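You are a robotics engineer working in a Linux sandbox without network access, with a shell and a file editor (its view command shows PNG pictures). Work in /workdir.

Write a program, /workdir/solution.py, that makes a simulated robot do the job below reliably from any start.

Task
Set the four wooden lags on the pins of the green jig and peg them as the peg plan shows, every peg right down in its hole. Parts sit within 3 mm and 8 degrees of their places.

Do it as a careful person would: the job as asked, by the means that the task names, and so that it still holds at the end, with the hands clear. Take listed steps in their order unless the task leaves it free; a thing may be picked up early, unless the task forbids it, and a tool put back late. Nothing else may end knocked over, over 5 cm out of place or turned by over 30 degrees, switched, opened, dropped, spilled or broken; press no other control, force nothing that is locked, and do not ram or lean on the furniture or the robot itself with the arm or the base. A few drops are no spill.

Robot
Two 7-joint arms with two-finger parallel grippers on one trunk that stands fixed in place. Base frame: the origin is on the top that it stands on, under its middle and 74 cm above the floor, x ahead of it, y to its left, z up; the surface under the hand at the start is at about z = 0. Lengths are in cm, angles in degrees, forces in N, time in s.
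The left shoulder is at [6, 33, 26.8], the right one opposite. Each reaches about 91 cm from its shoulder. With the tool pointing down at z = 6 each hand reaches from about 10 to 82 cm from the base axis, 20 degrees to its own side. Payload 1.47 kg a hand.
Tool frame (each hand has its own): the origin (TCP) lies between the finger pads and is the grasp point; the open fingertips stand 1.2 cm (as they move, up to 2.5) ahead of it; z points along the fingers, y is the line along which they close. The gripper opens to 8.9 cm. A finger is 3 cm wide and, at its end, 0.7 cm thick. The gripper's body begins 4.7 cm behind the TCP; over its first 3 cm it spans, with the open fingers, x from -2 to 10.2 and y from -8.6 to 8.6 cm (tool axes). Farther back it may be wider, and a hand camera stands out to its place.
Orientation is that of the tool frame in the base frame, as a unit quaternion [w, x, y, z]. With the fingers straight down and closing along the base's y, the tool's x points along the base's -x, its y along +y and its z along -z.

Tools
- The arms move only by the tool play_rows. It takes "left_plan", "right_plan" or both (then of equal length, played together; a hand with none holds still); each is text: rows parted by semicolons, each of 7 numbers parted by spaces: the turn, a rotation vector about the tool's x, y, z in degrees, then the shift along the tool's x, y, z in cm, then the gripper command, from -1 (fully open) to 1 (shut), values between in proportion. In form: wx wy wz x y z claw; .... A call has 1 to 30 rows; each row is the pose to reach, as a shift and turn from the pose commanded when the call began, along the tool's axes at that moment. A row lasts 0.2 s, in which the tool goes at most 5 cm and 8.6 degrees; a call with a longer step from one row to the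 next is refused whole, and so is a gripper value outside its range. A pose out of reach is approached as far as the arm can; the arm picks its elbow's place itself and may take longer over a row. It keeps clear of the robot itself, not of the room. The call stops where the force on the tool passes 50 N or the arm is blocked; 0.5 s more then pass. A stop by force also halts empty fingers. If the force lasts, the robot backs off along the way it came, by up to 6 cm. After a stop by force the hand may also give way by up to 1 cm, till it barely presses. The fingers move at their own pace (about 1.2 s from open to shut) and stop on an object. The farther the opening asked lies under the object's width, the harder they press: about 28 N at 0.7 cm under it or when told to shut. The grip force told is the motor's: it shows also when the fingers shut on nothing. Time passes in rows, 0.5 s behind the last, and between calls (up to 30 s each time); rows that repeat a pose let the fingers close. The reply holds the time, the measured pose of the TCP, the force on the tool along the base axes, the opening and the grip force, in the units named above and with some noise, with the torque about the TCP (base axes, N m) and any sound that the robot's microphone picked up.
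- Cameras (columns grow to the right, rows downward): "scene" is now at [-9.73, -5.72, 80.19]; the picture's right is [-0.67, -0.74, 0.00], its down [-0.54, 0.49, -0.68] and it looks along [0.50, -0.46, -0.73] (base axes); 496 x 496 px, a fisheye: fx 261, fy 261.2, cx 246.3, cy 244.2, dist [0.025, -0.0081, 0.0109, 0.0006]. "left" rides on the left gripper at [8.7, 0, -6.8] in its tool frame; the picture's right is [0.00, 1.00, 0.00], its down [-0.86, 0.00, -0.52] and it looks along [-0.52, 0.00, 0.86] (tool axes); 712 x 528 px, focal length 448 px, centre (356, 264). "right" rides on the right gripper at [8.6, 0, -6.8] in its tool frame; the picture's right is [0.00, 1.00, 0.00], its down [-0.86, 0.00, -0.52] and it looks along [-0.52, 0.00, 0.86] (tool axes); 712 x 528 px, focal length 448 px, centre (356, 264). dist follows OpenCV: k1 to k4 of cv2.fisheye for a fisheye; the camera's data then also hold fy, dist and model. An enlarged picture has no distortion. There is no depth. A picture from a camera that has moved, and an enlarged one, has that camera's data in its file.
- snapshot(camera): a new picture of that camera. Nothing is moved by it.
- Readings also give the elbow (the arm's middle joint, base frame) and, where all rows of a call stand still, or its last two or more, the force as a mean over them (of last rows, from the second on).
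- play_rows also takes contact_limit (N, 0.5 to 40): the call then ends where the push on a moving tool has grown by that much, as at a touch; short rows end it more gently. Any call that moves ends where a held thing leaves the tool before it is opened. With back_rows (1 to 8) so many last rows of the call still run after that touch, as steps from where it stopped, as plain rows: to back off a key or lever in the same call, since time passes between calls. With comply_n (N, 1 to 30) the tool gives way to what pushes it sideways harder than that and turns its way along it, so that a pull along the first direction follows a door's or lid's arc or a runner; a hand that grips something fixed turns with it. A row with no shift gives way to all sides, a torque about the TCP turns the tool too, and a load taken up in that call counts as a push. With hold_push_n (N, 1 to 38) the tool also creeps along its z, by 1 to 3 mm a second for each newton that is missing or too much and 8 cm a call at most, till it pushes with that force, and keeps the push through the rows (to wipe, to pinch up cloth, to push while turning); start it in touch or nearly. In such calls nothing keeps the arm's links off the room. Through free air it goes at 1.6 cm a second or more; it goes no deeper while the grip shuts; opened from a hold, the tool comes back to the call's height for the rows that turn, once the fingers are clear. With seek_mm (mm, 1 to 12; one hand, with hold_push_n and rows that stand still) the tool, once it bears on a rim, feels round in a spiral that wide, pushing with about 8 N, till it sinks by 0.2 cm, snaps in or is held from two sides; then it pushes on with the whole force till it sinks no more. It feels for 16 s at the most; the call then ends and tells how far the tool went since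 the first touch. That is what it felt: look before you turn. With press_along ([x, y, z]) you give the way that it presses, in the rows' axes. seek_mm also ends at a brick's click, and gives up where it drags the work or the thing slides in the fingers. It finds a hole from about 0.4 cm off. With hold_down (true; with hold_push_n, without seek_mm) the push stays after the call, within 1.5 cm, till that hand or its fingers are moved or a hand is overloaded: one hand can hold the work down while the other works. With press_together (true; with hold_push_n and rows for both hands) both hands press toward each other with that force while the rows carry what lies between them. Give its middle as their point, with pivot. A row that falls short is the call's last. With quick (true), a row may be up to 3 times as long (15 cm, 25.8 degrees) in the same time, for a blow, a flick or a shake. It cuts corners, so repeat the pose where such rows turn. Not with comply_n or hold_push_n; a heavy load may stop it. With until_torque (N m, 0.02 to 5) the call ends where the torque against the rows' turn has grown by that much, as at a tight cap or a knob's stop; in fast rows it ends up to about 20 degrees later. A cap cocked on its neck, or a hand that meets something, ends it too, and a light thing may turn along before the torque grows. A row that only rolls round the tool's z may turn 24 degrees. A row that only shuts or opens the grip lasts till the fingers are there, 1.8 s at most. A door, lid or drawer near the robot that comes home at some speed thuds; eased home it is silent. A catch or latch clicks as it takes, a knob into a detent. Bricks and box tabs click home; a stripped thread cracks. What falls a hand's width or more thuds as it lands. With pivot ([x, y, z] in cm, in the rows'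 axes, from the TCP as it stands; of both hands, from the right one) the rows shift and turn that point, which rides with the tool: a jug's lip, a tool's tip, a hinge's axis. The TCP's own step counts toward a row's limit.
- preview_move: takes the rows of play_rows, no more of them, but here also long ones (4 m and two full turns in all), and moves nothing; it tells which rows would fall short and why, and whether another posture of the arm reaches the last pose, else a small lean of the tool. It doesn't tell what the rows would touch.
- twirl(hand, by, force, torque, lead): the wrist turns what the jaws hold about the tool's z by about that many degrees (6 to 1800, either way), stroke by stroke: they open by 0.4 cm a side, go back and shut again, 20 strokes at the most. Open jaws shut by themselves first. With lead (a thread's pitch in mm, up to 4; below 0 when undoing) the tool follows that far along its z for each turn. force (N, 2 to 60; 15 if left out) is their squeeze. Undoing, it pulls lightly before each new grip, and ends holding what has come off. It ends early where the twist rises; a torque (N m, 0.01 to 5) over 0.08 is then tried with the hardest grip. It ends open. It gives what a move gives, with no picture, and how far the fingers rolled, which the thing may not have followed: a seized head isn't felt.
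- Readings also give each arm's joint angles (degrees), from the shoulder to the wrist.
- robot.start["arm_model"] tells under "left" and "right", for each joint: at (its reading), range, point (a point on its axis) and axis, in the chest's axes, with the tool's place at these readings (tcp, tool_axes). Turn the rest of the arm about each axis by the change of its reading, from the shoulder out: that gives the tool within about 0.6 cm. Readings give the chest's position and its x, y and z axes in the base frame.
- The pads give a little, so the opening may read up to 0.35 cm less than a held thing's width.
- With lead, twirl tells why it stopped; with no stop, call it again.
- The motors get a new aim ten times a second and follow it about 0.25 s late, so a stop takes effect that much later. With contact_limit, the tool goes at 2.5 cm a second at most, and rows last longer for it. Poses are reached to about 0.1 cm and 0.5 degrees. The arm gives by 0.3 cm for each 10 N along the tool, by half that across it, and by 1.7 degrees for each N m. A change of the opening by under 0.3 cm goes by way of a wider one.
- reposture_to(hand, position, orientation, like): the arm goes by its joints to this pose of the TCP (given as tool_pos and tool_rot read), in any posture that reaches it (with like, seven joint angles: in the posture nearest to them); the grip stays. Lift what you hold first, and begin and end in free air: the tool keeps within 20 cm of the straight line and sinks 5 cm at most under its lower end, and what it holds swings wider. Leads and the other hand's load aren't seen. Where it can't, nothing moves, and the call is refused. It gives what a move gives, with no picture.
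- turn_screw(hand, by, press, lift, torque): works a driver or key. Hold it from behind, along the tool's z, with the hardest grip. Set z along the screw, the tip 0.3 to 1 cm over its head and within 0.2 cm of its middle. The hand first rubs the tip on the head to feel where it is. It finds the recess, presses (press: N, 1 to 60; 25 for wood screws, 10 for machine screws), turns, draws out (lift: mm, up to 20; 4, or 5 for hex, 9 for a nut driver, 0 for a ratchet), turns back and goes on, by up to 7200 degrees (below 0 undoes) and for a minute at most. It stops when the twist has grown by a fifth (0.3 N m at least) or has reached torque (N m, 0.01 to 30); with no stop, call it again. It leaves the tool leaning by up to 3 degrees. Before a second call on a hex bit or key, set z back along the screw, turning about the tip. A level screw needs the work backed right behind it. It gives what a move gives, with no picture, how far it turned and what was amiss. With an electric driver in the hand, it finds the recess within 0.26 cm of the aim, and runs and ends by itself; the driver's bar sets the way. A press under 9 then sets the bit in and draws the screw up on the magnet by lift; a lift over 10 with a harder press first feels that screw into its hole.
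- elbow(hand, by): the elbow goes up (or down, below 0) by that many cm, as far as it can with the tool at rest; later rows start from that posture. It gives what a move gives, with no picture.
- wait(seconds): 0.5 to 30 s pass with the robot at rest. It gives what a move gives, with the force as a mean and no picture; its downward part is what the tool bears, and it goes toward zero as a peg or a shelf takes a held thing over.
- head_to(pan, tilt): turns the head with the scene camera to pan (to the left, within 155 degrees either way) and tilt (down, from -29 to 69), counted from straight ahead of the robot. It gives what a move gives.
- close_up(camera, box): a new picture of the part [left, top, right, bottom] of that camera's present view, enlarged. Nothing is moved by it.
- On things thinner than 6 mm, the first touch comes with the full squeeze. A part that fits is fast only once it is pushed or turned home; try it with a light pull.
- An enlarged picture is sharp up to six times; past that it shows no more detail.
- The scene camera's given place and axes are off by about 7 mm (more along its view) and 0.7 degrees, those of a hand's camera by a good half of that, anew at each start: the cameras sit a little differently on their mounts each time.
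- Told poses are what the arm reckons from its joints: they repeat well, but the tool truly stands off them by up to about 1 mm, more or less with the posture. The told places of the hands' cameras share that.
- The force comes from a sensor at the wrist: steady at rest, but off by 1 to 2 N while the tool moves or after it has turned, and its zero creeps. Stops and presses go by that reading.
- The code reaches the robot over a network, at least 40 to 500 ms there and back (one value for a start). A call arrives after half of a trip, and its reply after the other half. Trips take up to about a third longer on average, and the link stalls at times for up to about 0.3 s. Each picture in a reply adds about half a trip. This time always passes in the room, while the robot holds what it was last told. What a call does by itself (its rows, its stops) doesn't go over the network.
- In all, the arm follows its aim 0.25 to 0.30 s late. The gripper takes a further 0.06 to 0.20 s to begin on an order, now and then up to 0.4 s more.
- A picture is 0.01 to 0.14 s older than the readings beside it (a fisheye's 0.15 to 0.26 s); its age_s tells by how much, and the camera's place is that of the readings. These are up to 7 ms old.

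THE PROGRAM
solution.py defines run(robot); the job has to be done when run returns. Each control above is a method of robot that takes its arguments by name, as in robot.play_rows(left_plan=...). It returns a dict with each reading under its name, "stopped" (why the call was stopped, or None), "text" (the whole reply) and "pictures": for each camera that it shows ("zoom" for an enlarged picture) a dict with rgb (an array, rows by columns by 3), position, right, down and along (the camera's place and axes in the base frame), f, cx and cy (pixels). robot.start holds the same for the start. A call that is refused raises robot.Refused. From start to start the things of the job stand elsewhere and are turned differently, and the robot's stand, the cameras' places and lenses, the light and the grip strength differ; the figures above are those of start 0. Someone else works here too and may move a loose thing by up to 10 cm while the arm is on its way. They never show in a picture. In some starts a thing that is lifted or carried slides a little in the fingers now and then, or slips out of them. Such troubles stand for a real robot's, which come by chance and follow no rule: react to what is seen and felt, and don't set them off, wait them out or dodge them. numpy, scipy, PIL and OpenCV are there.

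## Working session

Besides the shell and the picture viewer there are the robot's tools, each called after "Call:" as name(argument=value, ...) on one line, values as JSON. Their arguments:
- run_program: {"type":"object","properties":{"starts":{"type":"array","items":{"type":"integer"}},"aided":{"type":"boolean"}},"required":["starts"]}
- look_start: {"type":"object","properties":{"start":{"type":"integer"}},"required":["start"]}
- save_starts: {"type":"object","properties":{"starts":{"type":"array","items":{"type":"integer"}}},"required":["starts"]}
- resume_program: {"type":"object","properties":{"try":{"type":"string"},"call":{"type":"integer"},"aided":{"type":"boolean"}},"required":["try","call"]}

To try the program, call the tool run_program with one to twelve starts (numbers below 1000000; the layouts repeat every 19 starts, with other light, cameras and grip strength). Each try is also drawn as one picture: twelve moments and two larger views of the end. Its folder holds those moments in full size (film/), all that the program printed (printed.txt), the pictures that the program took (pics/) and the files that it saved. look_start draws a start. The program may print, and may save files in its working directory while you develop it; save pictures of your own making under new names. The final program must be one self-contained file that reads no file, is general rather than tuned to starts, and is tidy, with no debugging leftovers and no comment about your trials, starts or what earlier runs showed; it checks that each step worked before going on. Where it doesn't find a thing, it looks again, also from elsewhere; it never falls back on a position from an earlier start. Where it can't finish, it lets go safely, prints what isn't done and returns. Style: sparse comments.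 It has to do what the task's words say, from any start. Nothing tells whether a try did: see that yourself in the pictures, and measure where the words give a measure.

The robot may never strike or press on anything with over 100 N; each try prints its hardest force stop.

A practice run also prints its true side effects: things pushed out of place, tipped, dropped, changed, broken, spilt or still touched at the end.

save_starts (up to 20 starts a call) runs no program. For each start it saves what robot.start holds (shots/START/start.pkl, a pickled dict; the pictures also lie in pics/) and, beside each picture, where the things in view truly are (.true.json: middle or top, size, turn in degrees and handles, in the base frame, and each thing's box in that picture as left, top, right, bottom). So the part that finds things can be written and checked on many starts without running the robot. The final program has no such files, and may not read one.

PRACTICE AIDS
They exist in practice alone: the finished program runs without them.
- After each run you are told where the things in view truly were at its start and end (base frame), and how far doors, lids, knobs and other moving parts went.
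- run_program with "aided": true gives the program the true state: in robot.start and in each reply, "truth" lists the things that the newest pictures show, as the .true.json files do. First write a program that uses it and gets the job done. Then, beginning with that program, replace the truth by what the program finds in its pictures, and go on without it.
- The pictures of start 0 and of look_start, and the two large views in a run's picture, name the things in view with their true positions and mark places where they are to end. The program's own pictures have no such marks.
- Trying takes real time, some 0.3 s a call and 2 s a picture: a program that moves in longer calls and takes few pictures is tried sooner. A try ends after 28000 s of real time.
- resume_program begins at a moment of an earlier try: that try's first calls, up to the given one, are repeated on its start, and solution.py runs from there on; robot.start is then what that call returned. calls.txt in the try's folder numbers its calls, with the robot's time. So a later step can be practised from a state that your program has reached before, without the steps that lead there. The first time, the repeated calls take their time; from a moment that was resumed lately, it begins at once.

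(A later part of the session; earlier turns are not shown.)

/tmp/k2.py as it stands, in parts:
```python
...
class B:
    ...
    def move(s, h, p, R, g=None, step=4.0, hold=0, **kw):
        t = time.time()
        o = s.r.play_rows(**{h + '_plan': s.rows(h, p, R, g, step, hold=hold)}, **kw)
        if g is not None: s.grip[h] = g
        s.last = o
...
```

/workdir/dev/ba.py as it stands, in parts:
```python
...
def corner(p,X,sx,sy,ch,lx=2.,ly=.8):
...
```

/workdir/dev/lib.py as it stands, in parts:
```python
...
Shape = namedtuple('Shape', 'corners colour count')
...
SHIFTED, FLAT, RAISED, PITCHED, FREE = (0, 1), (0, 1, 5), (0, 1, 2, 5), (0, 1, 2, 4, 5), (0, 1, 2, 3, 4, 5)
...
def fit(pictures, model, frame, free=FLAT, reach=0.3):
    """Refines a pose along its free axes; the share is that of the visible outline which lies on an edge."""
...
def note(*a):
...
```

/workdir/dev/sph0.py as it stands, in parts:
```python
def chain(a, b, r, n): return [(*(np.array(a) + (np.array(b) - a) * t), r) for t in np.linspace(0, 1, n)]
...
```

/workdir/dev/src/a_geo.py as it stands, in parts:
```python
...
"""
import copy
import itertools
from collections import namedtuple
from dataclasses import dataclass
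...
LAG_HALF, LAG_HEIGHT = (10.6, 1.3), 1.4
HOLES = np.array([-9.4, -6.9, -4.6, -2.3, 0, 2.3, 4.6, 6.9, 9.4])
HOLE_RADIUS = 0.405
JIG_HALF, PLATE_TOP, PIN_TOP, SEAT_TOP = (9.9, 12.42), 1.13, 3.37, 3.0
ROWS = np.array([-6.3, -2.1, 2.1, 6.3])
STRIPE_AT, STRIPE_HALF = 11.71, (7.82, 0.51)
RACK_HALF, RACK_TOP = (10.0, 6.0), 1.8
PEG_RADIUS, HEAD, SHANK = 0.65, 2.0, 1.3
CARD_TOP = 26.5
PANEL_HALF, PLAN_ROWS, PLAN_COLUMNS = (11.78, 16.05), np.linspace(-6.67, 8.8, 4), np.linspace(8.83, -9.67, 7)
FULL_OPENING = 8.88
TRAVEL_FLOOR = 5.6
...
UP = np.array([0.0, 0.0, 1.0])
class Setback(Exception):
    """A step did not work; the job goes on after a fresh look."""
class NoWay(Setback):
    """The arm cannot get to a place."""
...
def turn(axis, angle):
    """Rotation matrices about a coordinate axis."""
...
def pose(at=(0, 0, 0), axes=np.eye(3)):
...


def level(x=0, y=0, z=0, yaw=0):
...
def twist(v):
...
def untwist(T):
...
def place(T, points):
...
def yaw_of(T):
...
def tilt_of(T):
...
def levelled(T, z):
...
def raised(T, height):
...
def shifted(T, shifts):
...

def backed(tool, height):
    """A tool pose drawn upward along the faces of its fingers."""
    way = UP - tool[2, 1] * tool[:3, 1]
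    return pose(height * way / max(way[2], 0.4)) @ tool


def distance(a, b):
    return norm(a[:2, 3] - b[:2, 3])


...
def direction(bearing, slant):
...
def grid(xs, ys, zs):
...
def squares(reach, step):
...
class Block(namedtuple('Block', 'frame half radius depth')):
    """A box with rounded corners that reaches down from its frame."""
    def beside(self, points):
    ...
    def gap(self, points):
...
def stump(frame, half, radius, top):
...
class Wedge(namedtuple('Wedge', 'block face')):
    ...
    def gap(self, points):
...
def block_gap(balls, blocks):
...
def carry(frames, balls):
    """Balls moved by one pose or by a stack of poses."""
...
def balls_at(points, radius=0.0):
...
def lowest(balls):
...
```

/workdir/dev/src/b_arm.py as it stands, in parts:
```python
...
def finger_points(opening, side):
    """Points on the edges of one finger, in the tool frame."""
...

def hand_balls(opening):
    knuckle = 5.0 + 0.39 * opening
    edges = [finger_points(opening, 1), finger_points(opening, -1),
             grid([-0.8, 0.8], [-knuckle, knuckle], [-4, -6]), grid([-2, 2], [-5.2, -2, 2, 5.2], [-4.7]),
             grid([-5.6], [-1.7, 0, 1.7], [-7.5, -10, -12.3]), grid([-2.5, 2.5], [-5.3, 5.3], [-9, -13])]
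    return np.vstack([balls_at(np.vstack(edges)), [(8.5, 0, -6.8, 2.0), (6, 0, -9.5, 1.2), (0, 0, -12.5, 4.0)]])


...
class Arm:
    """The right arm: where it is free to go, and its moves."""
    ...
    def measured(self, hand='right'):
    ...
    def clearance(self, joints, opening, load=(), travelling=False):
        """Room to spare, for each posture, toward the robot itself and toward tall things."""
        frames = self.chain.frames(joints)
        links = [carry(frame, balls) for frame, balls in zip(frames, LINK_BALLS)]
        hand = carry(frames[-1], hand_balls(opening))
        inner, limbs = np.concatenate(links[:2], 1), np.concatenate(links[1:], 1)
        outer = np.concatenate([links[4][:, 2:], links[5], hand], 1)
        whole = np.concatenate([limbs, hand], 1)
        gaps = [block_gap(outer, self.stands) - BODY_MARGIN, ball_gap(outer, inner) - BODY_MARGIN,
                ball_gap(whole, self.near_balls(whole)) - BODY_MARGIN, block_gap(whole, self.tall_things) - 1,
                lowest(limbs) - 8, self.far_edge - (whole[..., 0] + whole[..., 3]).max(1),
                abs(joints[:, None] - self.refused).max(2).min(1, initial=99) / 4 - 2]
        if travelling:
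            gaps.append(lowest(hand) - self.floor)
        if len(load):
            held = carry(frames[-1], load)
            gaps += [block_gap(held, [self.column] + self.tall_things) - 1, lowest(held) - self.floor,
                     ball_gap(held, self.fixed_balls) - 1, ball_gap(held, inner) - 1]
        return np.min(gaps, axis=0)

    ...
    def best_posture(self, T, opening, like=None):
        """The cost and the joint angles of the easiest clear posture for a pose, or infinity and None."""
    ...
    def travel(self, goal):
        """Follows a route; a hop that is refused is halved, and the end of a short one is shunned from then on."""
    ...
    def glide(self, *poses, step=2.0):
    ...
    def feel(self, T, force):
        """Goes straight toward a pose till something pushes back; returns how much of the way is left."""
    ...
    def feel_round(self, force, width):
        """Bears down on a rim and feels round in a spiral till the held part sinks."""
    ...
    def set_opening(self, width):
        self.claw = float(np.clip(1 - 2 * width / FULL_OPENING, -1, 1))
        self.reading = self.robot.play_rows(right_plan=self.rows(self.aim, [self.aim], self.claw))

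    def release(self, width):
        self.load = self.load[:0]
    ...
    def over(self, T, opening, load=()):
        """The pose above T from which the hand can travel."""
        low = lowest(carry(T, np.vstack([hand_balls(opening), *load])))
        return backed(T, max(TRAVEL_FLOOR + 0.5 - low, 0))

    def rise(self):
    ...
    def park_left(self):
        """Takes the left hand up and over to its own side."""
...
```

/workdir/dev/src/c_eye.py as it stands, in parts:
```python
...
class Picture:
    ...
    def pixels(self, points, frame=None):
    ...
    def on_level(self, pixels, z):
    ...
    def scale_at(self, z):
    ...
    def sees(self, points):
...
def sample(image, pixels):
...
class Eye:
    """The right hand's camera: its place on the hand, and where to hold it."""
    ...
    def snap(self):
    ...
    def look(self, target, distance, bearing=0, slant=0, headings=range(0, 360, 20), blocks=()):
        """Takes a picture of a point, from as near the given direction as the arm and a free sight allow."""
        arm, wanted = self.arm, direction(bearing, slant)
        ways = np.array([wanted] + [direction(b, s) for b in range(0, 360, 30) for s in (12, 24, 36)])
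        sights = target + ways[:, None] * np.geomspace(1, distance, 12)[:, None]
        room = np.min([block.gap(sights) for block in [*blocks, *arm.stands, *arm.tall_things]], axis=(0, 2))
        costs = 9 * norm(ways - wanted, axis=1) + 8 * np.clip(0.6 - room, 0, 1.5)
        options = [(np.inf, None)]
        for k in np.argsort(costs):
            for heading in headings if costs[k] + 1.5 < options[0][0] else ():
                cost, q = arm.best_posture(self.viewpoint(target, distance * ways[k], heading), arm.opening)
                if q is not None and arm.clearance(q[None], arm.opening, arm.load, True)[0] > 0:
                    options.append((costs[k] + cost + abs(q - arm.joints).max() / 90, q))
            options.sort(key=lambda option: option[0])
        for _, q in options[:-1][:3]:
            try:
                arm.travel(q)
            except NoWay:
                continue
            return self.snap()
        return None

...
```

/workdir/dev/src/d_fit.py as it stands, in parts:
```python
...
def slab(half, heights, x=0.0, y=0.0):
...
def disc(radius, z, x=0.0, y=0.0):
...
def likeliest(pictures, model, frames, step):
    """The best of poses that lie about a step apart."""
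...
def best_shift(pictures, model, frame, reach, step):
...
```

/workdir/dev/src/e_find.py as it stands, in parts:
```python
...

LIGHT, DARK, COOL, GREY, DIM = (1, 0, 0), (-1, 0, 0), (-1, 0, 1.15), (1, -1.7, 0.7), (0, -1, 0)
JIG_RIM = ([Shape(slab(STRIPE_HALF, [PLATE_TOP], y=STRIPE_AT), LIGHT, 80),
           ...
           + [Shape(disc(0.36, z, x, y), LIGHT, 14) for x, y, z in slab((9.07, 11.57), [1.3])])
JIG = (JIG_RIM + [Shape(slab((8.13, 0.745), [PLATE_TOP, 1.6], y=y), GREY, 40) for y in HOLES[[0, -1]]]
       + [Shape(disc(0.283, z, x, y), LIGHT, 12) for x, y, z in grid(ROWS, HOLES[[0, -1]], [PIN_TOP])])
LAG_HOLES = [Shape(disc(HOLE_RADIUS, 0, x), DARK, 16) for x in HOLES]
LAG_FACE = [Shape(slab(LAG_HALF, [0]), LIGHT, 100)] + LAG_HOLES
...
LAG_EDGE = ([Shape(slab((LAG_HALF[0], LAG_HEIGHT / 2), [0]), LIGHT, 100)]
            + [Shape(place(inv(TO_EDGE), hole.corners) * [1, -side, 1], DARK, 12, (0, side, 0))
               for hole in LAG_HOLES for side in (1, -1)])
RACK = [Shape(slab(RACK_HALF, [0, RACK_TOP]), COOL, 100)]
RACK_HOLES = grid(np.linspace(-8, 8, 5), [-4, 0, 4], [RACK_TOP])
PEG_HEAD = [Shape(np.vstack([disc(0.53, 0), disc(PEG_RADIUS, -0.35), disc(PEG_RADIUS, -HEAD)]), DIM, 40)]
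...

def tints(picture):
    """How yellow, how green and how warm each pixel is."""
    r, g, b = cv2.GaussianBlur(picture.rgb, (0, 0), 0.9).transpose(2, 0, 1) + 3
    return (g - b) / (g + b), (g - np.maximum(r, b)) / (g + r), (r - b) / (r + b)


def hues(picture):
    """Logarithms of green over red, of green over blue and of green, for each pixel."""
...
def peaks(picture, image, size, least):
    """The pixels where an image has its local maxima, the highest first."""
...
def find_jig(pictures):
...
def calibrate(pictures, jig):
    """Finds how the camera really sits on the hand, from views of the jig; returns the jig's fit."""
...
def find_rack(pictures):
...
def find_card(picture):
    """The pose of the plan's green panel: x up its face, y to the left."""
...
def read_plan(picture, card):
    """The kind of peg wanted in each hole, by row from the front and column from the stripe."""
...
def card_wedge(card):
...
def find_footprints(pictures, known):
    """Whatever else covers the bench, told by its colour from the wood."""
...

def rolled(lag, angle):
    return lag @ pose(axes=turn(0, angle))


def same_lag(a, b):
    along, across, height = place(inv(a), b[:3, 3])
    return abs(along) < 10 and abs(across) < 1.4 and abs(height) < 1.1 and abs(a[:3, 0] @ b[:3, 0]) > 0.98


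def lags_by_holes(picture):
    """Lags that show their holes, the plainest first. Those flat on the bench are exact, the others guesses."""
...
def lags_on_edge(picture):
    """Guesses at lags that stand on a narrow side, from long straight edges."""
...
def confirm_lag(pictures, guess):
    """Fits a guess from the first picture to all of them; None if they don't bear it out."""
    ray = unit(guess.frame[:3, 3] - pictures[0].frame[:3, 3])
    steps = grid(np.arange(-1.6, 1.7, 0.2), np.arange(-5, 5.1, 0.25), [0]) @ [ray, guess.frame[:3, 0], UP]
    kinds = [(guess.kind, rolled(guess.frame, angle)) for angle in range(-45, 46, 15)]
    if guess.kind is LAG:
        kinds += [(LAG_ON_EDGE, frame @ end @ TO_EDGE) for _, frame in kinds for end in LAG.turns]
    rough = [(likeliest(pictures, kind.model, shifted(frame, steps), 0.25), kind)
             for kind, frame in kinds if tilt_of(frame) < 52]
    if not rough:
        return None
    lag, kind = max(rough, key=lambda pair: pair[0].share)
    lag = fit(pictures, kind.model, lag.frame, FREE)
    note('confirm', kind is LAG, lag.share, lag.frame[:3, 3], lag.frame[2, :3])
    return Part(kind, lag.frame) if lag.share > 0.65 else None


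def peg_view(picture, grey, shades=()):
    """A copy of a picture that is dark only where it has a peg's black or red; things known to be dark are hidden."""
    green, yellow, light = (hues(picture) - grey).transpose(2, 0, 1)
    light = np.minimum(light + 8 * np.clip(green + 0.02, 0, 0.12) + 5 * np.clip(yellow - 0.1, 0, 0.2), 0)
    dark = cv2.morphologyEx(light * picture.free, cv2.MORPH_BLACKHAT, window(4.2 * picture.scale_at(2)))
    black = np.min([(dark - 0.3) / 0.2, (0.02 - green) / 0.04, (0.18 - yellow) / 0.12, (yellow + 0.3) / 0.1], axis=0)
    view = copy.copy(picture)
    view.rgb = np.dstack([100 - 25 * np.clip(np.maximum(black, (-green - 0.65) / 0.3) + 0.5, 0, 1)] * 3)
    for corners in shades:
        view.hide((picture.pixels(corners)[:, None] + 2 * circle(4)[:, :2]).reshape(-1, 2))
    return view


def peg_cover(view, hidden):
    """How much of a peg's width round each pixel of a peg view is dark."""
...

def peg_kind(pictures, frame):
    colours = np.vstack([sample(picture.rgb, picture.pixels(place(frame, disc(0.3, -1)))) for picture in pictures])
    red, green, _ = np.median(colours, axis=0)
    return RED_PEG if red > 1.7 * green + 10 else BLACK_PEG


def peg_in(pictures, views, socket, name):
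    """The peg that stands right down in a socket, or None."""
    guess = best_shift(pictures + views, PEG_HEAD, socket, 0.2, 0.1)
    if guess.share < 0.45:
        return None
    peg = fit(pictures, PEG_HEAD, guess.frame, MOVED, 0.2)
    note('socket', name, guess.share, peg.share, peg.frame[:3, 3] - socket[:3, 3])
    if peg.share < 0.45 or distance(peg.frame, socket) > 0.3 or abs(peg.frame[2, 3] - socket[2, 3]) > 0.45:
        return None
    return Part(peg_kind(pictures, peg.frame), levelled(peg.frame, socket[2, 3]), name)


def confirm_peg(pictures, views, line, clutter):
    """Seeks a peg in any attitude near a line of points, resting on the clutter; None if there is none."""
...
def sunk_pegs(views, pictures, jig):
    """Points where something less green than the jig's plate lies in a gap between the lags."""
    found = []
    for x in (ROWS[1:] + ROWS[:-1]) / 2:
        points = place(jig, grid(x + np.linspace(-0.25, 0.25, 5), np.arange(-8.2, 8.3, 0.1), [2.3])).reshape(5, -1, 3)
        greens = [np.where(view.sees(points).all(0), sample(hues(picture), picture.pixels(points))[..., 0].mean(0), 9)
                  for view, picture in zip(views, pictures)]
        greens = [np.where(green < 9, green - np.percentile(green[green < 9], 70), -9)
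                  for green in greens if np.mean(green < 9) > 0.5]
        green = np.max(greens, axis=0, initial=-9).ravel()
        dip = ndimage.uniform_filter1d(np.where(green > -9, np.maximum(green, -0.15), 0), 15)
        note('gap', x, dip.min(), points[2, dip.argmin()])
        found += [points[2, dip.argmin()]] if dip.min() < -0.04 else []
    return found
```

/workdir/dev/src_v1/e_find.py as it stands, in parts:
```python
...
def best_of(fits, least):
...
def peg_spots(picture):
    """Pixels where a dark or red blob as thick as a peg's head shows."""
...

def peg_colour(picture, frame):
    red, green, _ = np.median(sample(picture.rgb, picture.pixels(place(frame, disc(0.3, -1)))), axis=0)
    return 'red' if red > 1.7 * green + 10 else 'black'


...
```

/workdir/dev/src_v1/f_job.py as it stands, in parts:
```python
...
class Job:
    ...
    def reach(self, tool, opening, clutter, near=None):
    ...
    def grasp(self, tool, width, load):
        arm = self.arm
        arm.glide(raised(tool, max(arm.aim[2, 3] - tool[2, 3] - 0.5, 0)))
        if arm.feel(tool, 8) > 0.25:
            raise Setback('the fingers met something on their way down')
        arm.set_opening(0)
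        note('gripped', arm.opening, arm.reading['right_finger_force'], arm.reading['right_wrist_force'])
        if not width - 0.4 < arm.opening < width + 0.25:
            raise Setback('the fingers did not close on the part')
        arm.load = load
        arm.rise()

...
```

```bash
cd /workdir && python3 - <<'E'
p='dev/src/a_geo.py'; s=open(p).read()
a=s.index("def backed("); b=s.index("def distance(")
s=s[:a]+'''def backed(tools, height):
    """Tool poses drawn upward along the faces of their fingers."""
    way = UP - tools[..., 2:3, 1] * tools[..., :3, 1]
    tools = tools.copy()
    tools[..., :3, 3] += height * way / np.maximum(way[..., 2:], 0.4)
    return tools


def rolled(T, angle):
    return T @ pose(axes=turn(0, angle))


'''+s[b:]
open(p,'w').write(s)
p='dev/src/e_find.py'; s=open(p).read()
s=s.replace('''def rolled(lag, angle):
    return lag @ pose(axes=turn(0, angle))


''','')
a=s.index("LIGHT, DARK"); b=s.index("def tints(")
models=s[a:b]; s=s[:a]+s[b:]
open('dev/src/f_find.py','w').write(s)
import os; os.remove(p); os.remove('dev/src/f_job.py')
open('dev/src/e_parts.py','w').write('''# The things of the job: how they look, and how the parts are held

'''+models.rstrip()+'''

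Grip = namedtuple('Grip', 'cost hold width opening release short', defaults=[0])
Kind = namedtuple('Kind', 'name half radius depth model balls turns rests grips')
ENDS = [level(), level(yaw=180)]
LYING = pose(PEG_RADIUS * UP, turn(1, 90))
IN_RACK, IN_GAP = 'in the rack', 'in a gap'


@dataclass(eq=False)
class Part:
    """A lag or a peg where it is, or where it might go. Its place is a row, a hole, IN_RACK, IN_GAP or None."""
    kind: Kind
    frame: np.ndarray
    place: object = None
    cost: float = 0.0

    @property
    def is_lag(self):
        return self.kind.name == 'lag'

    @property
    def block(self):
        return Block(self.frame, self.kind.half, self.kind.radius, self.kind.depth)

    @property
    def middle(self):
        return place(self.frame, -self.kind.depth / 2 * UP)

    @property
    def top(self):
        return carry(self.frame, self.kind.balls)[:, 2:].sum(1).max()


def pinch(x, z, lean):
    """A tool pose in a part's frame, given by the place of the fingers' lower corner."""
    axes = turn(0, 180) @ turn(1, lean)
    return pose([x, 0, z] - axes @ [-1.5, 0, 2.5], axes)


def skim(hold):
    """A hold on a peg that lies with its x down, sunk till the fingertips just clear the ground."""
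    return level(PEG_RADIUS - 0.12 - place(hold, finger_points(0, 1))[:, 0].max()) @ hold


def lag_kind(width, depth, model, rolls):
    half = LAG_HALF[0], width / 2
    balls = balls_at(grid(np.linspace(-half[0], half[0], 15), [-half[1], half[1]], [0, -depth]))
    rests = [raised(rest, -lowest(carry(rest, balls))) for rest in (rolled(level(), roll) for roll in rolls)]
    grips = [Grip(0.7 * abs(x) + abs(lean - 25) / 20 + 3 * (1.3 - play), pinch(x - 0.4, -1.2, lean),
                  width, width + play, width + 0.7)
             for x in (0, -2, 2, -3.5, 3.5, -4.5, -5.5, 5.5, -6.5, -7.5, 7.5, -9)
             for lean in (25, 35, 42, 12, 0, 50) for play in (1.3, 0.6)]
    return Kind('lag', half, 0, depth, model, balls, ENDS, rests, sorted(grips, key=lambda grip: grip.cost))


def peg_kind(name):
    """A peg is held upright, by the head's very end to be stood up, or anyhow to be laid elsewhere."""
    across = 2 * PEG_RADIUS, 2.5, 1.75
    grips = [Grip(cost, pinch(-0.5, z, lean), *across) for cost, z, lean in
             ((0, -1.7, 35), (1, -1.7, 42), (2, -1.7, 22), (3, -1.8, 50), (4, -1.2, 35), (5, -1.2, 15))]
    grips += [Grip(6, skim(pinch(0, -2.55, lean)), *across, short=0.6) for lean in (52, 45, 60)]
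    lengthwise = pose(-(HEAD + SHANK) / 2 * UP, turn(1, -90) @ turn(2, -90))
    for flip in ENDS:
        grips += [Grip(9 + abs(lean - 90) / 30, skim(pinch(0, z, lean) @ flip), *across)
                  for z, lean in ((-2.5, 90), (-3, 68), (-1.9, 112), (-3, 45), (-2.05, 135))]
        grips += [Grip(11 + lean / 30, skim(lengthwise @ end @ pinch(x, 0, lean) @ flip), HEAD + SHANK, 4.3, 3.9)
                  for x, lean in ((-1.5, 0), (-0.55, 0), (-0.4, 20), (-0.3, 35), (0, 45)) for end in ENDS]
    balls = np.array([(0, 0, -0.65, 0.65), (0, 0, -1.5, 0.65), (0, 0, -2.4, 0.38), (0, 0, -2.95, 0.35)])
    return Kind(name, (0, 0), PEG_RADIUS, HEAD + SHANK, PEG_HEAD, balls, [level(yaw=yaw) for yaw in range(0, 360, 10)],
                [LYING, level(z=HEAD + SHANK)], sorted(grips, key=lambda grip: grip.cost))


LAG = lag_kind(2 * LAG_HALF[1], LAG_HEIGHT, LAG_FACE, [0])
LAG_ON_EDGE = lag_kind(LAG_HEIGHT, 2 * LAG_HALF[1], LAG_EDGE, [42])
BLACK_PEG, RED_PEG = peg_kind('black peg'), peg_kind('red peg')
''')
p='dev/src/f_find.py'; s=open(p).read()
s=s.replace('peg_kind(','peg_colour(')
s=s.replace('''def peg_view(picture''','''def lag_on(pictures, seat, row):
    """The lag that sits right down on a row's pins, or None."""
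    lag = fit(pictures, LAG_FACE, seat, PITCHED)
    slid = likeliest(pictures, LAG_FACE, [lag.frame @ level(x) for x in (-2.35, 0, 2.35)], 0.1).frame
    ends = slab(LAG_HALF, [0])
    note('seat', row, lag.share, abs(place(slid, ends) - place(seat, ends)).max(0))
    return Part(LAG, levelled(lag.frame, SEAT_TOP), row) if lag.share > 0.5 and np.allclose(
        place(slid, ends), place(seat, ends), atol=0.35) else None


def peg_view(picture''')
open(p,'w').write(s)

p='dev/src/c_eye.py'; s=open(p).read()
s=s.replace('''heading), arm.opening)
                if q is not None and arm.clearance(q[None], arm.opening, arm.load, True)[0] > 0:''','''heading), FULL_OPENING)
                if q is not None and arm.clearance(q[None], FULL_OPENING, travelling=True)[0] > 0:''')
s=s.replace('''                continue
            return self.snap()''','''                continue
            arm.set_opening(FULL_OPENING)
            return self.snap()''')
open(p,'w').write(s)
p='dev/src/b_arm.py'; s=open(p).read()
s=s.replace('''        self.claw = float(np.clip(1 - 2 * width / FULL_OPENING, -1, 1))
        self.reading = self.robot.play_rows(right_plan=self.rows(self.aim, [self.aim], self.claw))
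''','''        claw = float(np.clip(1 - 2 * width / FULL_OPENING, -1, 1))
        if claw != self.claw:
            self.claw, self.reading = claw, self.robot.play_rows(right_plan=self.rows(self.aim, [self.aim], claw))
''')
s=s.replace("max(TRAVEL_FLOOR + 0.5 - low, 0)","max(self.floor + 0.5 - low, 0)")
open(p,'w').write(s)
E
cat > dev/src/g_bench.py <<'E'
# Keeping track of the bench

class Bench:
    """What is known to be where, and the looking that finds it out."""

    def __init__(self, arm, eye):
        self.arm, self.eye = arm, eye
        self.jig = self.rack = self.grey = self.others = None
        self.wanted = dict.fromkeys(range(len(ROWS)), LAG)
        self.parts = []
        self.dismissed, self.unfound = [], 0

    @property
    def placed(self):
        return {part.place: part for part in self.parts}

    @property
    def lags(self):
        return [part for part in self.parts if part.is_lag]

    @property
    def pegs(self):
        return [part for part in self.parts if not part.is_lag]

    def undone(self):
        """The places that lack their part or hold a wrong one."""
        kinds = {part.place: part.kind for part in self.parts if part.place not in (None, IN_RACK, IN_GAP)}
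        return [name for name in {**self.wanted, **kinds} if kinds.get(name) is not self.wanted.get(name)]

    def lacking(self):
        """How many of the pegs that the plan needs are unaccounted for."""
        return sum(max(sum(wanted is kind for wanted in self.wanted.values())
                       - sum(peg.kind is kind for peg in self.pegs), 0) for kind in (BLACK_PEG, RED_PEG))

    def socket(self, name):
        """The pose of a part that is right down in a row or a hole."""
        if isinstance(name, int):
            return self.jig @ level(ROWS[name], 0, SEAT_TOP, -90)
        row, column = name
        return self.placed[row].frame @ level(HOLES[column + 1], 0, HEAD)

    def rack_sockets(self):
        """Those that are empty."""
        sockets = [] if self.rack is None else [pose(hole + HEAD * UP) for hole in place(self.rack, RACK_HOLES)]
        return [socket for socket in sockets if all(distance(socket, peg.frame) > 1 for peg in self.pegs)]

    def landmark(self, name):
        """The model and the pose of what shows where a place is."""
        if isinstance(name, int):
            return JIG, self.jig
        if name == IN_RACK:
            holes = [place(inv(self.rack), socket[:3, 3]) for socket in self.rack_sockets()]
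            return [Shape(disc(HOLE_RADIUS, RACK_TOP, x, y), DARK, 16) for x, y, _ in holes], self.rack
        holes = [shape for column, shape in enumerate(LAG_HOLES[1:-1]) if (name[0], column) not in self.placed]
        return LAG_FACE[:1] + holes, self.placed[name[0]].frame

    def fixtures(self):
        return ([stump(self.jig, JIG_HALF, 0, PLATE_TOP)]
                + [stump(self.jig @ level(y=y), RAIL_HALF, 0, RAIL_TOP) for y in PINS]
                + ([] if self.rack is None else [stump(self.rack, RACK_HALF, 0, RACK_TOP)]))

    def clutter(self, but=None):
        """The low things that the fingers have to miss, the bench itself first."""
        pins = [stump(self.jig @ pose(pin), (0, 0), 0.4, PIN_TOP) for pin in grid(ROWS, PINS, [0])]
        return ([stump(level(), (999, 999), 0, 0)] + self.fixtures() + pins
                + [part.block for part in self.parts if part is not but])

    def around(self, radius, bearing, z=0):
        return self.arm.chain.shoulder * [1, 1, 0] + radius * direction(bearing, 90) + z * UP

    def sweep(self):
        stops = [(26, -55), (26, 0), (26, 55), (34, 25), (34, -30), (24, 85), (42, 60), (26, -90), (42, -60)]
        return self.eye.views(*[(self.around(*stop), 44) for stop in stops])

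    def get_bearings(self):
        """Finds the jig and reads the plan; returns the wide pictures that it took."""
        pictures = []
        for picture in self.sweep():
            pictures.append(picture)
            if len(pictures) >= 3 and (jig := find_jig(pictures[-3:])) is not None:
                break
        else:
            raise Setback('the jig is not to be seen')
        note('jig', jig[:2, 3], yaw_of(jig))
        card = self.read_card(jig)
        beyond_rack = [stump(jig @ level(0, -72), (40, 30), 0, 18), stump(jig @ level(25, -62), (15, 30), 0, CARD_TOP)]
        self.arm.tall_things = [card_wedge(card)] + beyond_rack
        self.arm.floor, self.arm.far_edge = TRAVEL_FLOOR, card[0, 3] + 5
        close = [picture for height, heading, slant in ((22, 0, 25), (28, 90, 0), (28, -90, 0))
                 for picture in self.eye.views((jig[:3, 3] + PLATE_TOP * UP, height, 0, slant),
                                               headings=heading + np.arange(-20, 21, 20))]
        found = calibrate(close + [p for p in pictures if p.sees(place(jig, slab((6, 8), [1]))).all()], jig)
        note('calibrated', found.share, found.frame[:2, 3], yaw_of(found.frame), untwist(self.eye.correction))
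        if len(close) < 2 or found.share < 0.5:
            self.eye.correction = np.eye(4)
            raise Setback('the views of the jig do not agree')
        self.jig, self.rack = found.frame, find_rack(pictures)
        self.others = find_footprints(pictures, self.fixtures() + self.arm.stands + self.arm.tall_things[:1])
        return pictures

    def read_card(self, jig):
        behind = place(jig, [24, 0, 0]) - self.arm.chain.shoulder
        for swing in (-4, -20, 12, -40, 32, -60, 52):
            bearing = np.degrees(np.arctan2(behind[1], behind[0])) + swing
            for picture in self.eye.views((self.around(41, bearing, 11), 47, bearing + 180, 30), headings=[bearing]):
                card = find_card(picture)
                if card is not None and (plan := read_plan(picture, card)):
                    note('card', card[:3, 3], yaw_of(card), ''.join(f'{r}{c}{v.name[0]} ' for (r, c), v in plan.items()))
                    self.wanted = {**dict.fromkeys(range(len(ROWS)), LAG), **plan}
                    return card
        raise Setback('the peg plan is not to be seen')

    def take_stock(self):
        """Looks afresh at what is done and at where the other parts are."""
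        last_spot = self.arm.aim[:3, 3] * [1, 1, 0]
        hints = [peg.middle for peg in self.pegs if peg.place in (None, IN_GAP)]
        if self.jig is None:
            wide, close = self.get_bearings()[::-1], []
            last_spot = self.jig[:3, 3] if self.rack is None else self.rack[:3, 3]
        else:
            wide, close = self.eye.views((last_spot, 42), (place(self.jig, [0, 20, 0]), 44)), self.check_jig()
        self.seek_lags(itertools.chain(wide, self.sweep()))
        if self.lacking():
            self.seek_strays(close + self.check_rack(), hints, last_spot)
        self.mind_heights()
        note('STOCK', self.lacking(), *[f'{p.kind.name[0]}{"E" * (p.kind is LAG_ON_EDGE)}{p.middle.round(1)}t{tilt_of(p.frame):.0f}{p.place or ""}' for p in self.parts if p.place in (None, IN_GAP)], 'rack', sum(p.place == IN_RACK for p in self.parts), 'undone', len(self.undone()))

    def mind_heights(self):
        self.arm.floor = max([TRAVEL_FLOOR] + [part.top + 0.5 for part in self.parts])

    def pair(self, frame):
        pictures = list(self.eye.views(*[(frame[:3, 3], 32, yaw_of(frame) + side, 13) for side in (0, 180)]))
        if len(pictures) < 2:
            raise NoWay('no viewpoint is in reach')
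        return pictures

    def check_jig(self):
        pictures = self.pair(self.jig)
        seated = {lag.place: lag for lag in self.lags if lag.place is not None}
        self.parts = []
        for row in range(len(ROWS)):
            lag = lag_on(pictures, self.socket(row), row)
            # A loose lag may hide one that is seated.
            self.parts += filter(None, [lag or (seated.get(row) if len(seated) < len(ROWS) else None)])
        views = [] if self.grey is None else [self.peg_view(picture) for picture in pictures]
        for hole in itertools.product(self.placed, range(len(PLAN_COLUMNS))):
            self.parts += filter(None, [peg_in(pictures, views, self.socket(hole), hole)])
        return pictures

    def check_rack(self):
        sweep = self.sweep()
        while self.rack is None and (picture := next(sweep, None)):
            self.rack = find_rack([picture])
        pictures = [] if self.rack is None else self.pair(self.rack)
        self.rack = find_rack(pictures)
        if self.rack is None:
            raise Setback('the peg rack is not to be seen')
        self.rack = fit(pictures, RACK, self.rack).frame
        top = place(self.rack, squares(5, 0.5) + RACK_TOP * UP)
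        self.grey = np.median(np.vstack([sample(hues(picture), picture.pixels(top)) for picture in pictures]), axis=0)
        views = [self.peg_view(picture) for picture in pictures]
        self.parts += filter(None, [peg_in(pictures, views, socket, IN_RACK) for socket in self.rack_sockets()])
        return pictures

    def seek_lags(self, pictures):
        taken = []
        while len(self.lags) < len(ROWS) and (picture := next(pictures, None)):
            taken.append(picture)
            self.add_lags(picture, lags_by_holes(picture))
            if len(taken) >= 2 and len(self.lags) < len(ROWS):
                self.add_lags(taken[-2], lags_on_edge(taken[-2]))

    def add_lags(self, picture, guesses):
        tried = []
        for guess in guesses:
            if (len(self.lags) == len(ROWS) or self.arm.tall_things[0].gap(guess.middle) < 0
                    or any(same_lag(lag.frame, guess.frame) for lag in self.lags + tried)):
                continue
            tried.append(guess)
            if not lies_flat(guess):
                sides = [(guess.middle, 34, yaw_of(guess.frame) + side, 36) for side in (90, -90)]
                guess = confirm_lag([picture, *self.eye.views(*sides)], guess)
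            if guess and not any(same_lag(lag.frame, guess.frame) for lag in self.lags):
                self.parts.append(guess)

    def peg_view(self, picture, but=None):
        shades = [place(peg.frame, PEG_HEAD[0].corners) for peg in self.pegs if peg is not but]
        shades += [place(self.jig, slab((0.8, LAG_HALF[0]), [SEAT_TOP], x))
                   for row, x in enumerate(GAPS) if {row, row + 1} <= set(self.placed)]
        shades += [place(self.jig, slab((2.9, RAIL_HALF[1]), [PLATE_TOP, RAIL_TOP], x, y))
                   for row, x in enumerate(ROWS) if row not in self.placed for y in PINS]
        for axis in () if self.rack is None else (0, 1):
            side, camera = slab(RACK_HALF, [0, RACK_TOP]), place(inv(self.rack), picture.frame[:3, 3])[axis]
            if abs(camera) > RACK_HALF[axis]:
                shades.append(place(self.rack, side[side[:, axis] * camera > 0]))
        return peg_view(picture, self.grey, shades)

    def seek_strays(self, pictures, hints, last_spot):
        """Searches ever farther for pegs that are neither in the rack nor in a hole."""
        if self.lacking() > self.unfound and set(range(len(ROWS))) <= set(self.placed):
            hints = hints + sunk_pegs([self.peg_view(picture) for picture in pictures[:2]], pictures[:2], self.jig)
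        spots = [self.around(radius, bearing) for radius in (21, 33) for bearing in range(-100, 81, 30)]
        wider = self.eye.views(*[(spot, 34) for spot in sorted(spots, key=lambda spot: norm(spot - last_spot))])
        heights = np.arange(0.6, 5.5, 0.2)
        lines = itertools.chain([grid([x], [y], heights) for x, y, _ in hints],
                                (np.array([picture.on_level(pixel, z) for z in heights])
                                 for picture in itertools.chain(pictures, wider)
                                 for pixel in peg_spots(self.peg_view(picture))))
        while self.lacking() > self.unfound and (line := next(lines, None)) is not None:
            known = [peg.block for peg in self.pegs if peg.place in (None, IN_GAP)] + self.dismissed
            if block_gap(balls_at(line), [self.others, *known, *self.arm.stands, *self.arm.tall_things]) > 0:
                self.examine(line)
        self.unfound = self.lacking()

    def examine(self, line):
        clutter = self.clutter()
        spot = line[np.argmax(block_gap(balls_at(line)[:, None], clutter) > 0.5)]
        note('examine', spot)
        pictures = list(self.eye.views(*[(spot, 21, bearing, 27) for bearing in (0, 120, 240)], blocks=clutter))
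        views = [self.peg_view(picture) for picture in pictures]
        peg = confirm_peg(pictures, views, line, clutter) if len(pictures) > 1 else None
        x, y, _ = place(inv(self.jig), spot if peg is None else peg.middle)
        row = int(abs(GAPS - x).argmin())
        between = abs(GAPS[row] - x) < 0.6 and abs(y) < LAG_HALF[0] and {row, row + 1} <= set(self.placed)
        if between and (peg is None or peg.top < SEAT_TOP + 0.3):
            frame = self.jig @ level(GAPS[row], y + HEAD / 2, PLATE_TOP, 90) @ LYING
            sunk = any(norm((point - spot)[:2]) < 2.5 for point in sunk_pegs(views, pictures, self.jig))
            peg = Part(peg_colour(pictures, frame), frame, IN_GAP) if sunk else None
        if peg is None:
            self.dismissed.append(stump(pose(spot), (0, 0), 1, spot[2] + 1))
        else:
            self.parts.append(peg)
E
cat > dev/src/h_job.py <<'E'
# The job

Reach = namedtuple('Reach', 'cost part frame joints')
Move = namedtuple('Move', 'cost grip up down')
NO_MOVE = Move(np.inf, None, None, None)
MOST_STEPS, MOST_SEARCHES = 70, 3


def cheapest(options):
    return min(options, key=lambda option: option.cost)


def load_of(kind, hold):
    """A held part as balls in the tool frame, with room for it to swing a little."""
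    balls = carry(inv(hold), kind.balls)
    balls[:, 3] += 0.12 * np.maximum(norm(balls[:, :3], axis=1) - 5, 0)
    return balls


class Job:
    def __init__(self, robot):
        self.arm = Arm(robot)
        self.eye = Eye(robot, self.arm)
        self.bench = Bench(self.arm, self.eye)
        self.held = self.grip = None
        self.failures = []

    # Choosing the next move

    def sockets(self, part):
        """The open places on the jig that want such a part, the most cramped first."""
        bench = self.bench
        names = [name for name, kind in bench.wanted.items() if kind is part.kind and name not in bench.placed]
        if not part.is_lag and not set(range(len(ROWS))) <= set(bench.placed):
            return []
        goals = [Part(part.kind, bench.socket(name), name) for name in names]
        return sorted(goals, key=lambda goal: distance(goal.frame, self.arm.column.frame))

    def rack_holes(self, part):
        return [] if part.is_lag else [Part(part.kind, frame, IN_RACK, 4) for frame in self.bench.rack_sockets()]

    def clearings(self, part):
        """Free places on the bench from which a part will be easy to take again."""
        arm, bench = self.arm, self.bench
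        spots = [bench.around(radius, bearing) for radius in (28, 33, 38, 43) for bearing in range(-60, 71, 10)]
        frames = np.array([level(*spot, yaw) @ rest for spot in spots for yaw in range(0, 360, 30)
                           for rest in part.kind.rests])
        room = block_gap(carry(frames, part.kind.balls), bench.clutter(part)[1:] + arm.tall_things + [bench.others])
        costs = np.maximum(7 - room, 0) + norm(frames[:, :3, 3] - bench.jig[:3, 3], axis=1) / 10
        goals = [Part(part.kind, frames[k], None, costs[k]) for k in np.argsort(costs)[:72] if room[k] > 1.5]
        for goal in goals:
            if tilt_of(goal.frame) > 80:
                righting = next(grip for grip in part.kind.grips if grip.short)
                goal.cost += 2 * arm.best_posture(goal.frame @ righting.hold, righting.opening)[0] - 4
        return [goal for goal in goals if np.isfinite(goal.cost)]

    def digging(self, peg):
        """A peg between two lags is freed by taking one of them off, after its pegs."""
        bench = self.bench
        front = int(abs(GAPS - place(inv(bench.jig), peg.middle)[0]).argmin())
        rows = [[part for part in bench.pegs if isinstance(part.place, tuple) and part.place[0] == row]
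                + [bench.placed[row]] for row in (front + 1, front)]
        *pegs, lag = min(rows, key=lambda parts: len(parts) + 2 * (parts[-1].place == 0))
        for part in pegs or [lag]:
            yield [part], self.rack_holes(part) or self.clearings(part)

    def chores(self):
        """Parts that could be moved and where to, the most pressing first."""
        bench = self.bench
        spare = [part for part in bench.parts if bench.wanted.get(part.place) is not part.kind]
        spare.sort(key=lambda part: (part.place == IN_RACK, -round(part.top), distance(part.frame, bench.jig)))
        lags, pegs = [part for part in spare if lies_flat(part)], [part for part in spare if not part.is_lag]
        for part in spare:
            if part.place == IN_GAP:
                yield from self.digging(part)
            elif part not in lags and (part.is_lag or bench.fixtures()[0].beside(part.middle) < 0):
                yield [part], self.sockets(part) + self.rack_holes(part)
                yield [part], self.clearings(part)
        for seat in self.sockets(lags[0]) if lags else []:
            yield lags, [seat]
        for lag in lags:
            yield [lag], self.clearings(lag)
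        holes = {hole.place: hole for peg in pegs for hole in self.sockets(peg)}
        for hole in sorted(holes.values(), key=lambda hole: distance(hole.frame, self.arm.column.frame)):
            yield from (([peg], self.sockets(peg) if peg.place is None else [hole])
                        for peg in pegs if peg.kind is hole.kind)
        for peg in (peg for peg in pegs if peg.place != IN_RACK):
            yield [peg], self.rack_holes(peg)
            yield [peg], self.clearings(peg)

    def roomy(self, parts, grip, opening, clutter, short=0):
        """The poses of the parts, as they look alike, in which the hand has room; each with its cost."""
        owners = [part for part in parts for _ in part.kind.turns]
        frames = np.reshape([part.frame @ spin @ level(z=short) for part in parts for spin in part.kind.turns], (-1, 4, 4))
        tools, hand = frames @ grip.hold, hand_balls(opening)
        index = np.flatnonzero((tools[:, 2, 2] < -0.4) & (abs(tools[:, 2, 1]) < 0.75))
        index = index[block_gap(carry(tools[index], hand), clutter) > 0.05]
        tools = tools[index]
        room = np.min([block_gap(carry(backed(tools, height), hand), clutter) for height in (0.25, 1.2, 2.5)], axis=0)
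        costs = 8 * np.maximum(0.35 - room, 0) + 5 * np.clip(0.5 - block_gap(carry(tools, hand), [self.bench.others]), 0, 2)
        for failure in self.failures:
            costs += 5 * (abs(place(failure, 4 * np.eye(3)) - carry(tools, balls_at(4 * np.eye(3)))[..., :3]).max((1, 2)) < 1.5)
        return sorted((Reach(cost + owners[k].cost, owners[k], frames[k], None)
                       for k, cost in zip(index[room > 0.05], costs[room > 0.05])), key=lambda reach: reach.cost)

    def reachable(self, options, grip, opening):
        """Those that the arm gets to, with its posture above each."""
        arm, found = self.arm, []
        for option in options[:400]:
            tool = option.frame @ grip.hold
            cost, joints = arm.best_posture(tool, opening)
            if joints is not None:
                above = arm.over(tool, opening, load_of(option.part.kind, grip.hold))
                _, joints = arm.best_posture(above, opening, joints)
            if joints is not None:
                found.append(option._replace(cost=option.cost + cost, joints=joints))
            if len(found) == 40:
                break
        return found

    def plan(self, part, goals, best):
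        """The cheapest way to bring a part to one of the goals, unless the best so far is cheaper."""
        clutter = self.bench.clutter(part) + self.arm.tall_things
        loose = [other.block for other in self.bench.parts if other.place is None and other is not part]
        goals = [goal for goal in goals if all(block_gap(carry(raised(goal.frame, height), part.kind.balls), loose) > 0.05
                                               for height in (0, 1, 2, 3))]
        for grip in part.kind.grips:
            if grip.cost + 1.5 > best.cost:
                break
            ups = self.roomy([part], grip, grip.opening, clutter)
            downs = ups and self.roomy(goals, grip, grip.release, clutter, grip.short)
            ups = downs and self.reachable(ups, grip, grip.opening)
            for up, down in itertools.product(ups, ups and self.reachable(downs, grip, grip.release)):
                swing = abs(up.joints - down.joints).max() / 120 + abs(up.joints - self.arm.joints).max() / 240
                best = cheapest([best, Move(grip.cost + up.cost + down.cost + swing, grip, up, down)])
        return best

    def next_move(self):
        for parts, goals in self.chores():
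            best = NO_MOVE
            for part in parts if goals else []:
                best = self.plan(part, goals, best)
            if best is not NO_MOVE:
                return best
        return None

    # Handling

    def hover(self, tool, like):
        arm = self.arm
        for _ in range(3):
            _, joints = arm.best_posture(arm.over(tool, arm.opening, arm.load), arm.opening, like)
            if joints is None:
                break
            try:
                arm.travel(joints)
            except NoWay:
                continue
            return self.eye.snap()
        raise NoWay('the hand cannot get over the place')

    def sight(self, picture, part, frame):
        """Where exactly a part lies that is expected at this pose."""
        if part.is_lag:
            seen, share = fit([picture], part.kind.model, frame, reach=0.5)
        else:
            pictures = [picture] + ([self.bench.peg_view(picture, part)] if part.place is None else [])
            model = [PEG_HEAD[0]._replace(corners=PEG_HEAD[0].corners @ frame[:3, :3].T)]
            spot, share = fit(pictures, model, best_shift(pictures, model, pose(frame[:3, 3]), 0.5, 0.05).frame, SLID, 0.12)
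            seen = pose(spot[:3, 3], frame[:3, :3])
        note('sight', share, seen[:3, 3] - frame[:3, 3])
        if share < (0.65 if part.kind is LAG else 0.3) or distance(seen, frame) > 0.7:
            raise Setback(f'the {part.kind.name} is not where it was')
        return seen

    def take(self, up, grip):
        arm, part = self.arm, up.part
        arm.set_opening(grip.opening)
        self.failures.append(up.frame @ grip.hold)
        frame = self.sight(self.hover(up.frame @ grip.hold, up.joints), part, up.frame)
        tool = frame @ grip.hold
        arm.glide(backed(tool, max(arm.aim[2, 3] - tool[2, 3] - 0.5, 0)))
        if arm.feel(tool, 8) > 0.25:
            raise Setback('the fingers met something on their way down')
        if part.is_lag:
            self.sight(self.eye.snap(), part, frame)
        arm.set_opening(0)
        note('gripped', arm.opening, arm.reading['right_finger_force'], arm.reading['right_wrist_force'])
        if not grip.width - 0.4 < arm.opening < grip.width + 0.25:
            raise Setback(f'the fingers did not close on the {part.kind.name}')
        self.bench.parts.remove(part)
        self.held, self.grip, arm.load = part, grip, load_of(part.kind, grip.hold)
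        if part.is_lag and not lies_flat(part):
            self.lift_gently(2.2)
        self.bench.mind_heights()
        arm.rise()
        self.failures.pop()

    def lift_gently(self, height):
        if self.arm.feel(raised(self.arm.aim, height), 18) > 0.5:
            self.arm.release(self.grip.release)
            raise Setback(f'the {self.held.kind.name} is caught')

    def check_hold(self, picture):
        """Measures how the part sits in the fingers, since it may have slid."""
        kind, frame = self.held.kind, picture.tool @ inv(self.grip.hold)
        if kind is LAG:
            seen = fit([picture], LAG_FACE, frame, PITCHED, 0.6)
            if seen.share < 0.85:
                pivots = [picture.tool @ twist([0, 0, 1.8, 0, pitch, 0]) @ level(z=-1.8) @ inv(self.grip.hold)
                          for pitch in range(-30, 31, 5)]
                slides = grid(np.arange(-1.2, 1.3, 0.15), [0], np.arange(-0.9, 1, 0.3))
                seen = best_of(fit([picture], LAG_FACE, likeliest([picture], LAG_FACE, shifted(
                    pivot, slides @ pivot[:3, :3].T), 0.15).frame, PITCHED) for pivot in pivots)
            note('held', seen.share, untwist(inv(frame) @ seen.frame))
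            if seen.share < 0.6:
                return
        else:
            seen = fit([picture], kind.model, frame, SLID, 0.3)
            note('held', seen.share, untwist(inv(frame) @ seen.frame))
            return
        self.grip = self.grip._replace(hold=inv(seen.frame) @ picture.tool)
        self.arm.load = load_of(kind, self.grip.hold)

    def insert(self, picture, down):
        """Lowers the held part into its place, feeling round where it lands on a rim; returns how far off that is."""
        arm, (model, mark) = self.arm, self.bench.landmark(down.part.place)
        clearance, slack = (2.3, 0.25) if self.held.is_lag else (SHANK + 0.6, 0.6 - self.grip.short / 2)
        for _ in range(3):
            self.check_hold(picture)
            seen = fit([picture], model, mark, reach=0.25)
            note('mark', seen.share, untwist(inv(mark) @ seen.frame)[[0, 1, 5]])
            error = seen.frame @ inv(mark) if seen.share > 0.3 else np.eye(4)
            tool = error @ down.frame @ self.grip.hold
            if (arm.best_posture(tool, arm.opening, arm.joints)[1] is None
                    or block_gap(carry(tool, hand_balls(arm.opening)), self.bench.clutter()) < -0.1):
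                raise NoWay(f'the {self.held.kind.name} sits too far askew in the fingers')
            arm.glide(arm.over(tool, arm.opening, arm.load))
            arm.glide(raised(tool, clearance))
            arm.feel(raised(tool, -0.8), 6)
            note('down', arm.measured()[2, 3] - tool[2, 3], arm.reading['right_wrist_force'])
            for tries_left in (2, 1, 0):
                if arm.measured()[2, 3] - tool[2, 3] < slack:
                    return error
                if tries_left:
                    arm.feel_round(14, 0.4)
                    note('seek', arm.measured()[:3, 3] - tool[:3, 3], arm.reading['stopped'])
            self.lift_gently(1)
            arm.rise()
            picture = self.eye.snap()
        raise Setback(f'the {self.held.kind.name} does not go into its place')

    def put(self, down):
        """Brings the held part to a goal; tells whether it is then known to be there."""
        arm, goal = self.arm, down.part
        self.failures.append(down.frame @ self.grip.hold)
        aside = level() if goal.is_lag or goal.place is None else level(-1)
        picture = self.hover(down.frame @ aside @ self.grip.hold, down.joints)
        if goal.place is None:
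            self.check_hold(picture)
            tool = down.frame @ self.grip.hold
            arm.glide(arm.over(tool, arm.opening, arm.load), backed(tool, 2))
            self.let_go(backed(tool, -1))
            self.failures.pop()
            return False
        frame = self.insert(picture, down) @ goal.frame
        self.failures.pop()
        arm.release(self.grip.release)
        arm.glide(raised(arm.aim, max(5 * goal.is_lag, arm.over(arm.aim, arm.opening)[2, 3] - arm.aim[2, 3])))
        picture = self.eye.snap()
        part = lag_on([picture], frame, goal.place) if goal.is_lag else peg_in([picture], [], frame, goal.place)
        if part is None:
            raise Setback(f'the {goal.kind.name} does not seem to be in its place')
        self.bench.parts.append(part)
        return True

    def let_go(self, toward):
        self.arm.feel(toward, 5)
        self.arm.release(self.grip.release)
        self.arm.rise()

    def recover(self):
        """Sets aside what is still held and takes the hand up."""
        arm = self.arm
        if len(arm.load):
            with contextlib.suppress(Setback):
                self.check_hold(self.eye.snap())
                arm.rise()
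                downs = self.roomy(self.clearings(self.held), self.grip, self.grip.release, self.bench.clutter()[1:])
                if downs := self.reachable(downs, self.grip, self.grip.release):
                    self.put(cheapest(downs))
        if len(arm.load):
            self.let_go(raised(arm.aim, -arm.aim[2, 3]))
        if arm.claw == 1 and arm.opening > 0.3:
            arm.release(arm.opening + 0.6)
        arm.floor = max(arm.floor, TRAVEL_FLOOR + 3)
        arm.rise()

    def work(self):
        bench, sure, searches = self.bench, False, 0
        for _ in range(MOST_STEPS):
            try:
                if not sure:
                    bench.take_stock()
                if move := self.next_move():
                    note('MOVE', move.up.part.kind.name, move.up.part.middle, '->', move.down.part.place, move.down.part.middle, 'cost', move.cost, 'grip', move.grip.cost, move.grip.hold[:3, 3], move.down.joints.round())
                    self.take(move.up, move.grip)
                    sure = self.put(move.down)
                    continue
                searches += not sure
                if not sure and (not bench.undone() or searches == MOST_SEARCHES):
                    return
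                bench.dismissed, bench.unfound = [], 0
            except (Setback, self.arm.robot.Refused) as setback:
                note('SETBACK', setback)
                print(f'Setback: {setback}; looking again.')
                with contextlib.suppress(Setback, self.arm.robot.Refused):
                    self.recover()
            sure = False


def run(robot):
    job = Job(robot)
    job.arm.park_left()
    job.work()
    for name in job.bench.undone():
        print('Not done:', f'lag {name + 1}' if isinstance(name, int) else f'hole {name[1] + 1} of lag {name[0] + 1}')
    if not job.bench.undone():
        print('All lags are on their pins and pegged as the plan shows.')
E
python3 - <<'E'
p='dev/src/a_geo.py'; s=open(p).read()
s=s.replace("import copy\n","import contextlib\nimport copy\n")
s=s.replace("ROWS = np.array([-6.3, -2.1, 2.1, 6.3])\n","ROWS, GAPS, PINS = np.array([-6.3, -2.1, 2.1, 6.3]), np.array([-4.2, 0, 4.2]), HOLES[[0, -1]]\nRAIL_HALF, RAIL_TOP = (8.13, 0.745), 1.6\n")
open(p,'w').write(s)
p='dev/src/e_parts.py'; s=open(p).read()
s=s.replace("HOLES[[0, -1]]","PINS").replace("slab((8.13, 0.745), [PLATE_TOP, 1.6], y=y)","slab(RAIL_HALF, [PLATE_TOP, RAIL_TOP], y=y)")
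open(p,'w').write(s)
p='dev/src/f_find.py'; s=open(p).read()
s=s.replace("for x in (ROWS[1:] + ROWS[:-1]) / 2:","for x in GAPS:")
s=s.replace('''def same_lag(a, b):''','''def lies_flat(part):
    return part.kind is LAG and np.allclose(part.frame[2], [0, 0, 1, LAG_HEIGHT])


def same_lag(a, b):''')
s=s.replace('''    return Part(kind, lag.frame) if lag.share > 0.65 else None
''','''    if lag.share < 0.65:
        return None
    if kind is LAG and tilt_of(lag.frame) < 8 and lag.frame[2, 3] < LAG_HEIGHT + 0.25:
        lag = fit(pictures, LAG_FACE, levelled(lag.frame, LAG_HEIGHT))
    return Part(kind, lag.frame)
''')
s=s.replace('''def peg_colour(''','''def peg_spots(view):
    return peaks(view, peg_cover(view, 0), 2.5 * view.scale_at(2), 0.45)


def peg_colour(''')
s=s.replace("guess.frame, MOVED, 0.2)","guess.frame, MOVED if len(pictures) > 1 else SLID, 0.2)")
open(p,'w').write(s)
p='dev/src/b_arm.py'; s=open(p).read()
s=s.replace('''        whole = np.concatenate([limbs, hand], 1)
''','''        whole = np.concatenate([limbs, hand], 1)
        bulk = whole if travelling else np.concatenate([limbs, hand[:, hand_balls(opening)[:, 2] < 0]], 1)
''').replace("block_gap(whole, self.tall_things) - 1","block_gap(bulk, self.tall_things) - 1")
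s=s.replace("def hand_balls(opening):","@functools.lru_cache\ndef hand_balls(opening):")
open(p,'w').write(s)
p='dev/src/a_geo.py'; s=open(p).read()
s=s.replace("import itertools\n","import functools\nimport itertools\n")
open(p,'w').write(s)
E
python3 --version; python3 dev/build.py
```

```text
Python 3.13.15
1755 lines
```

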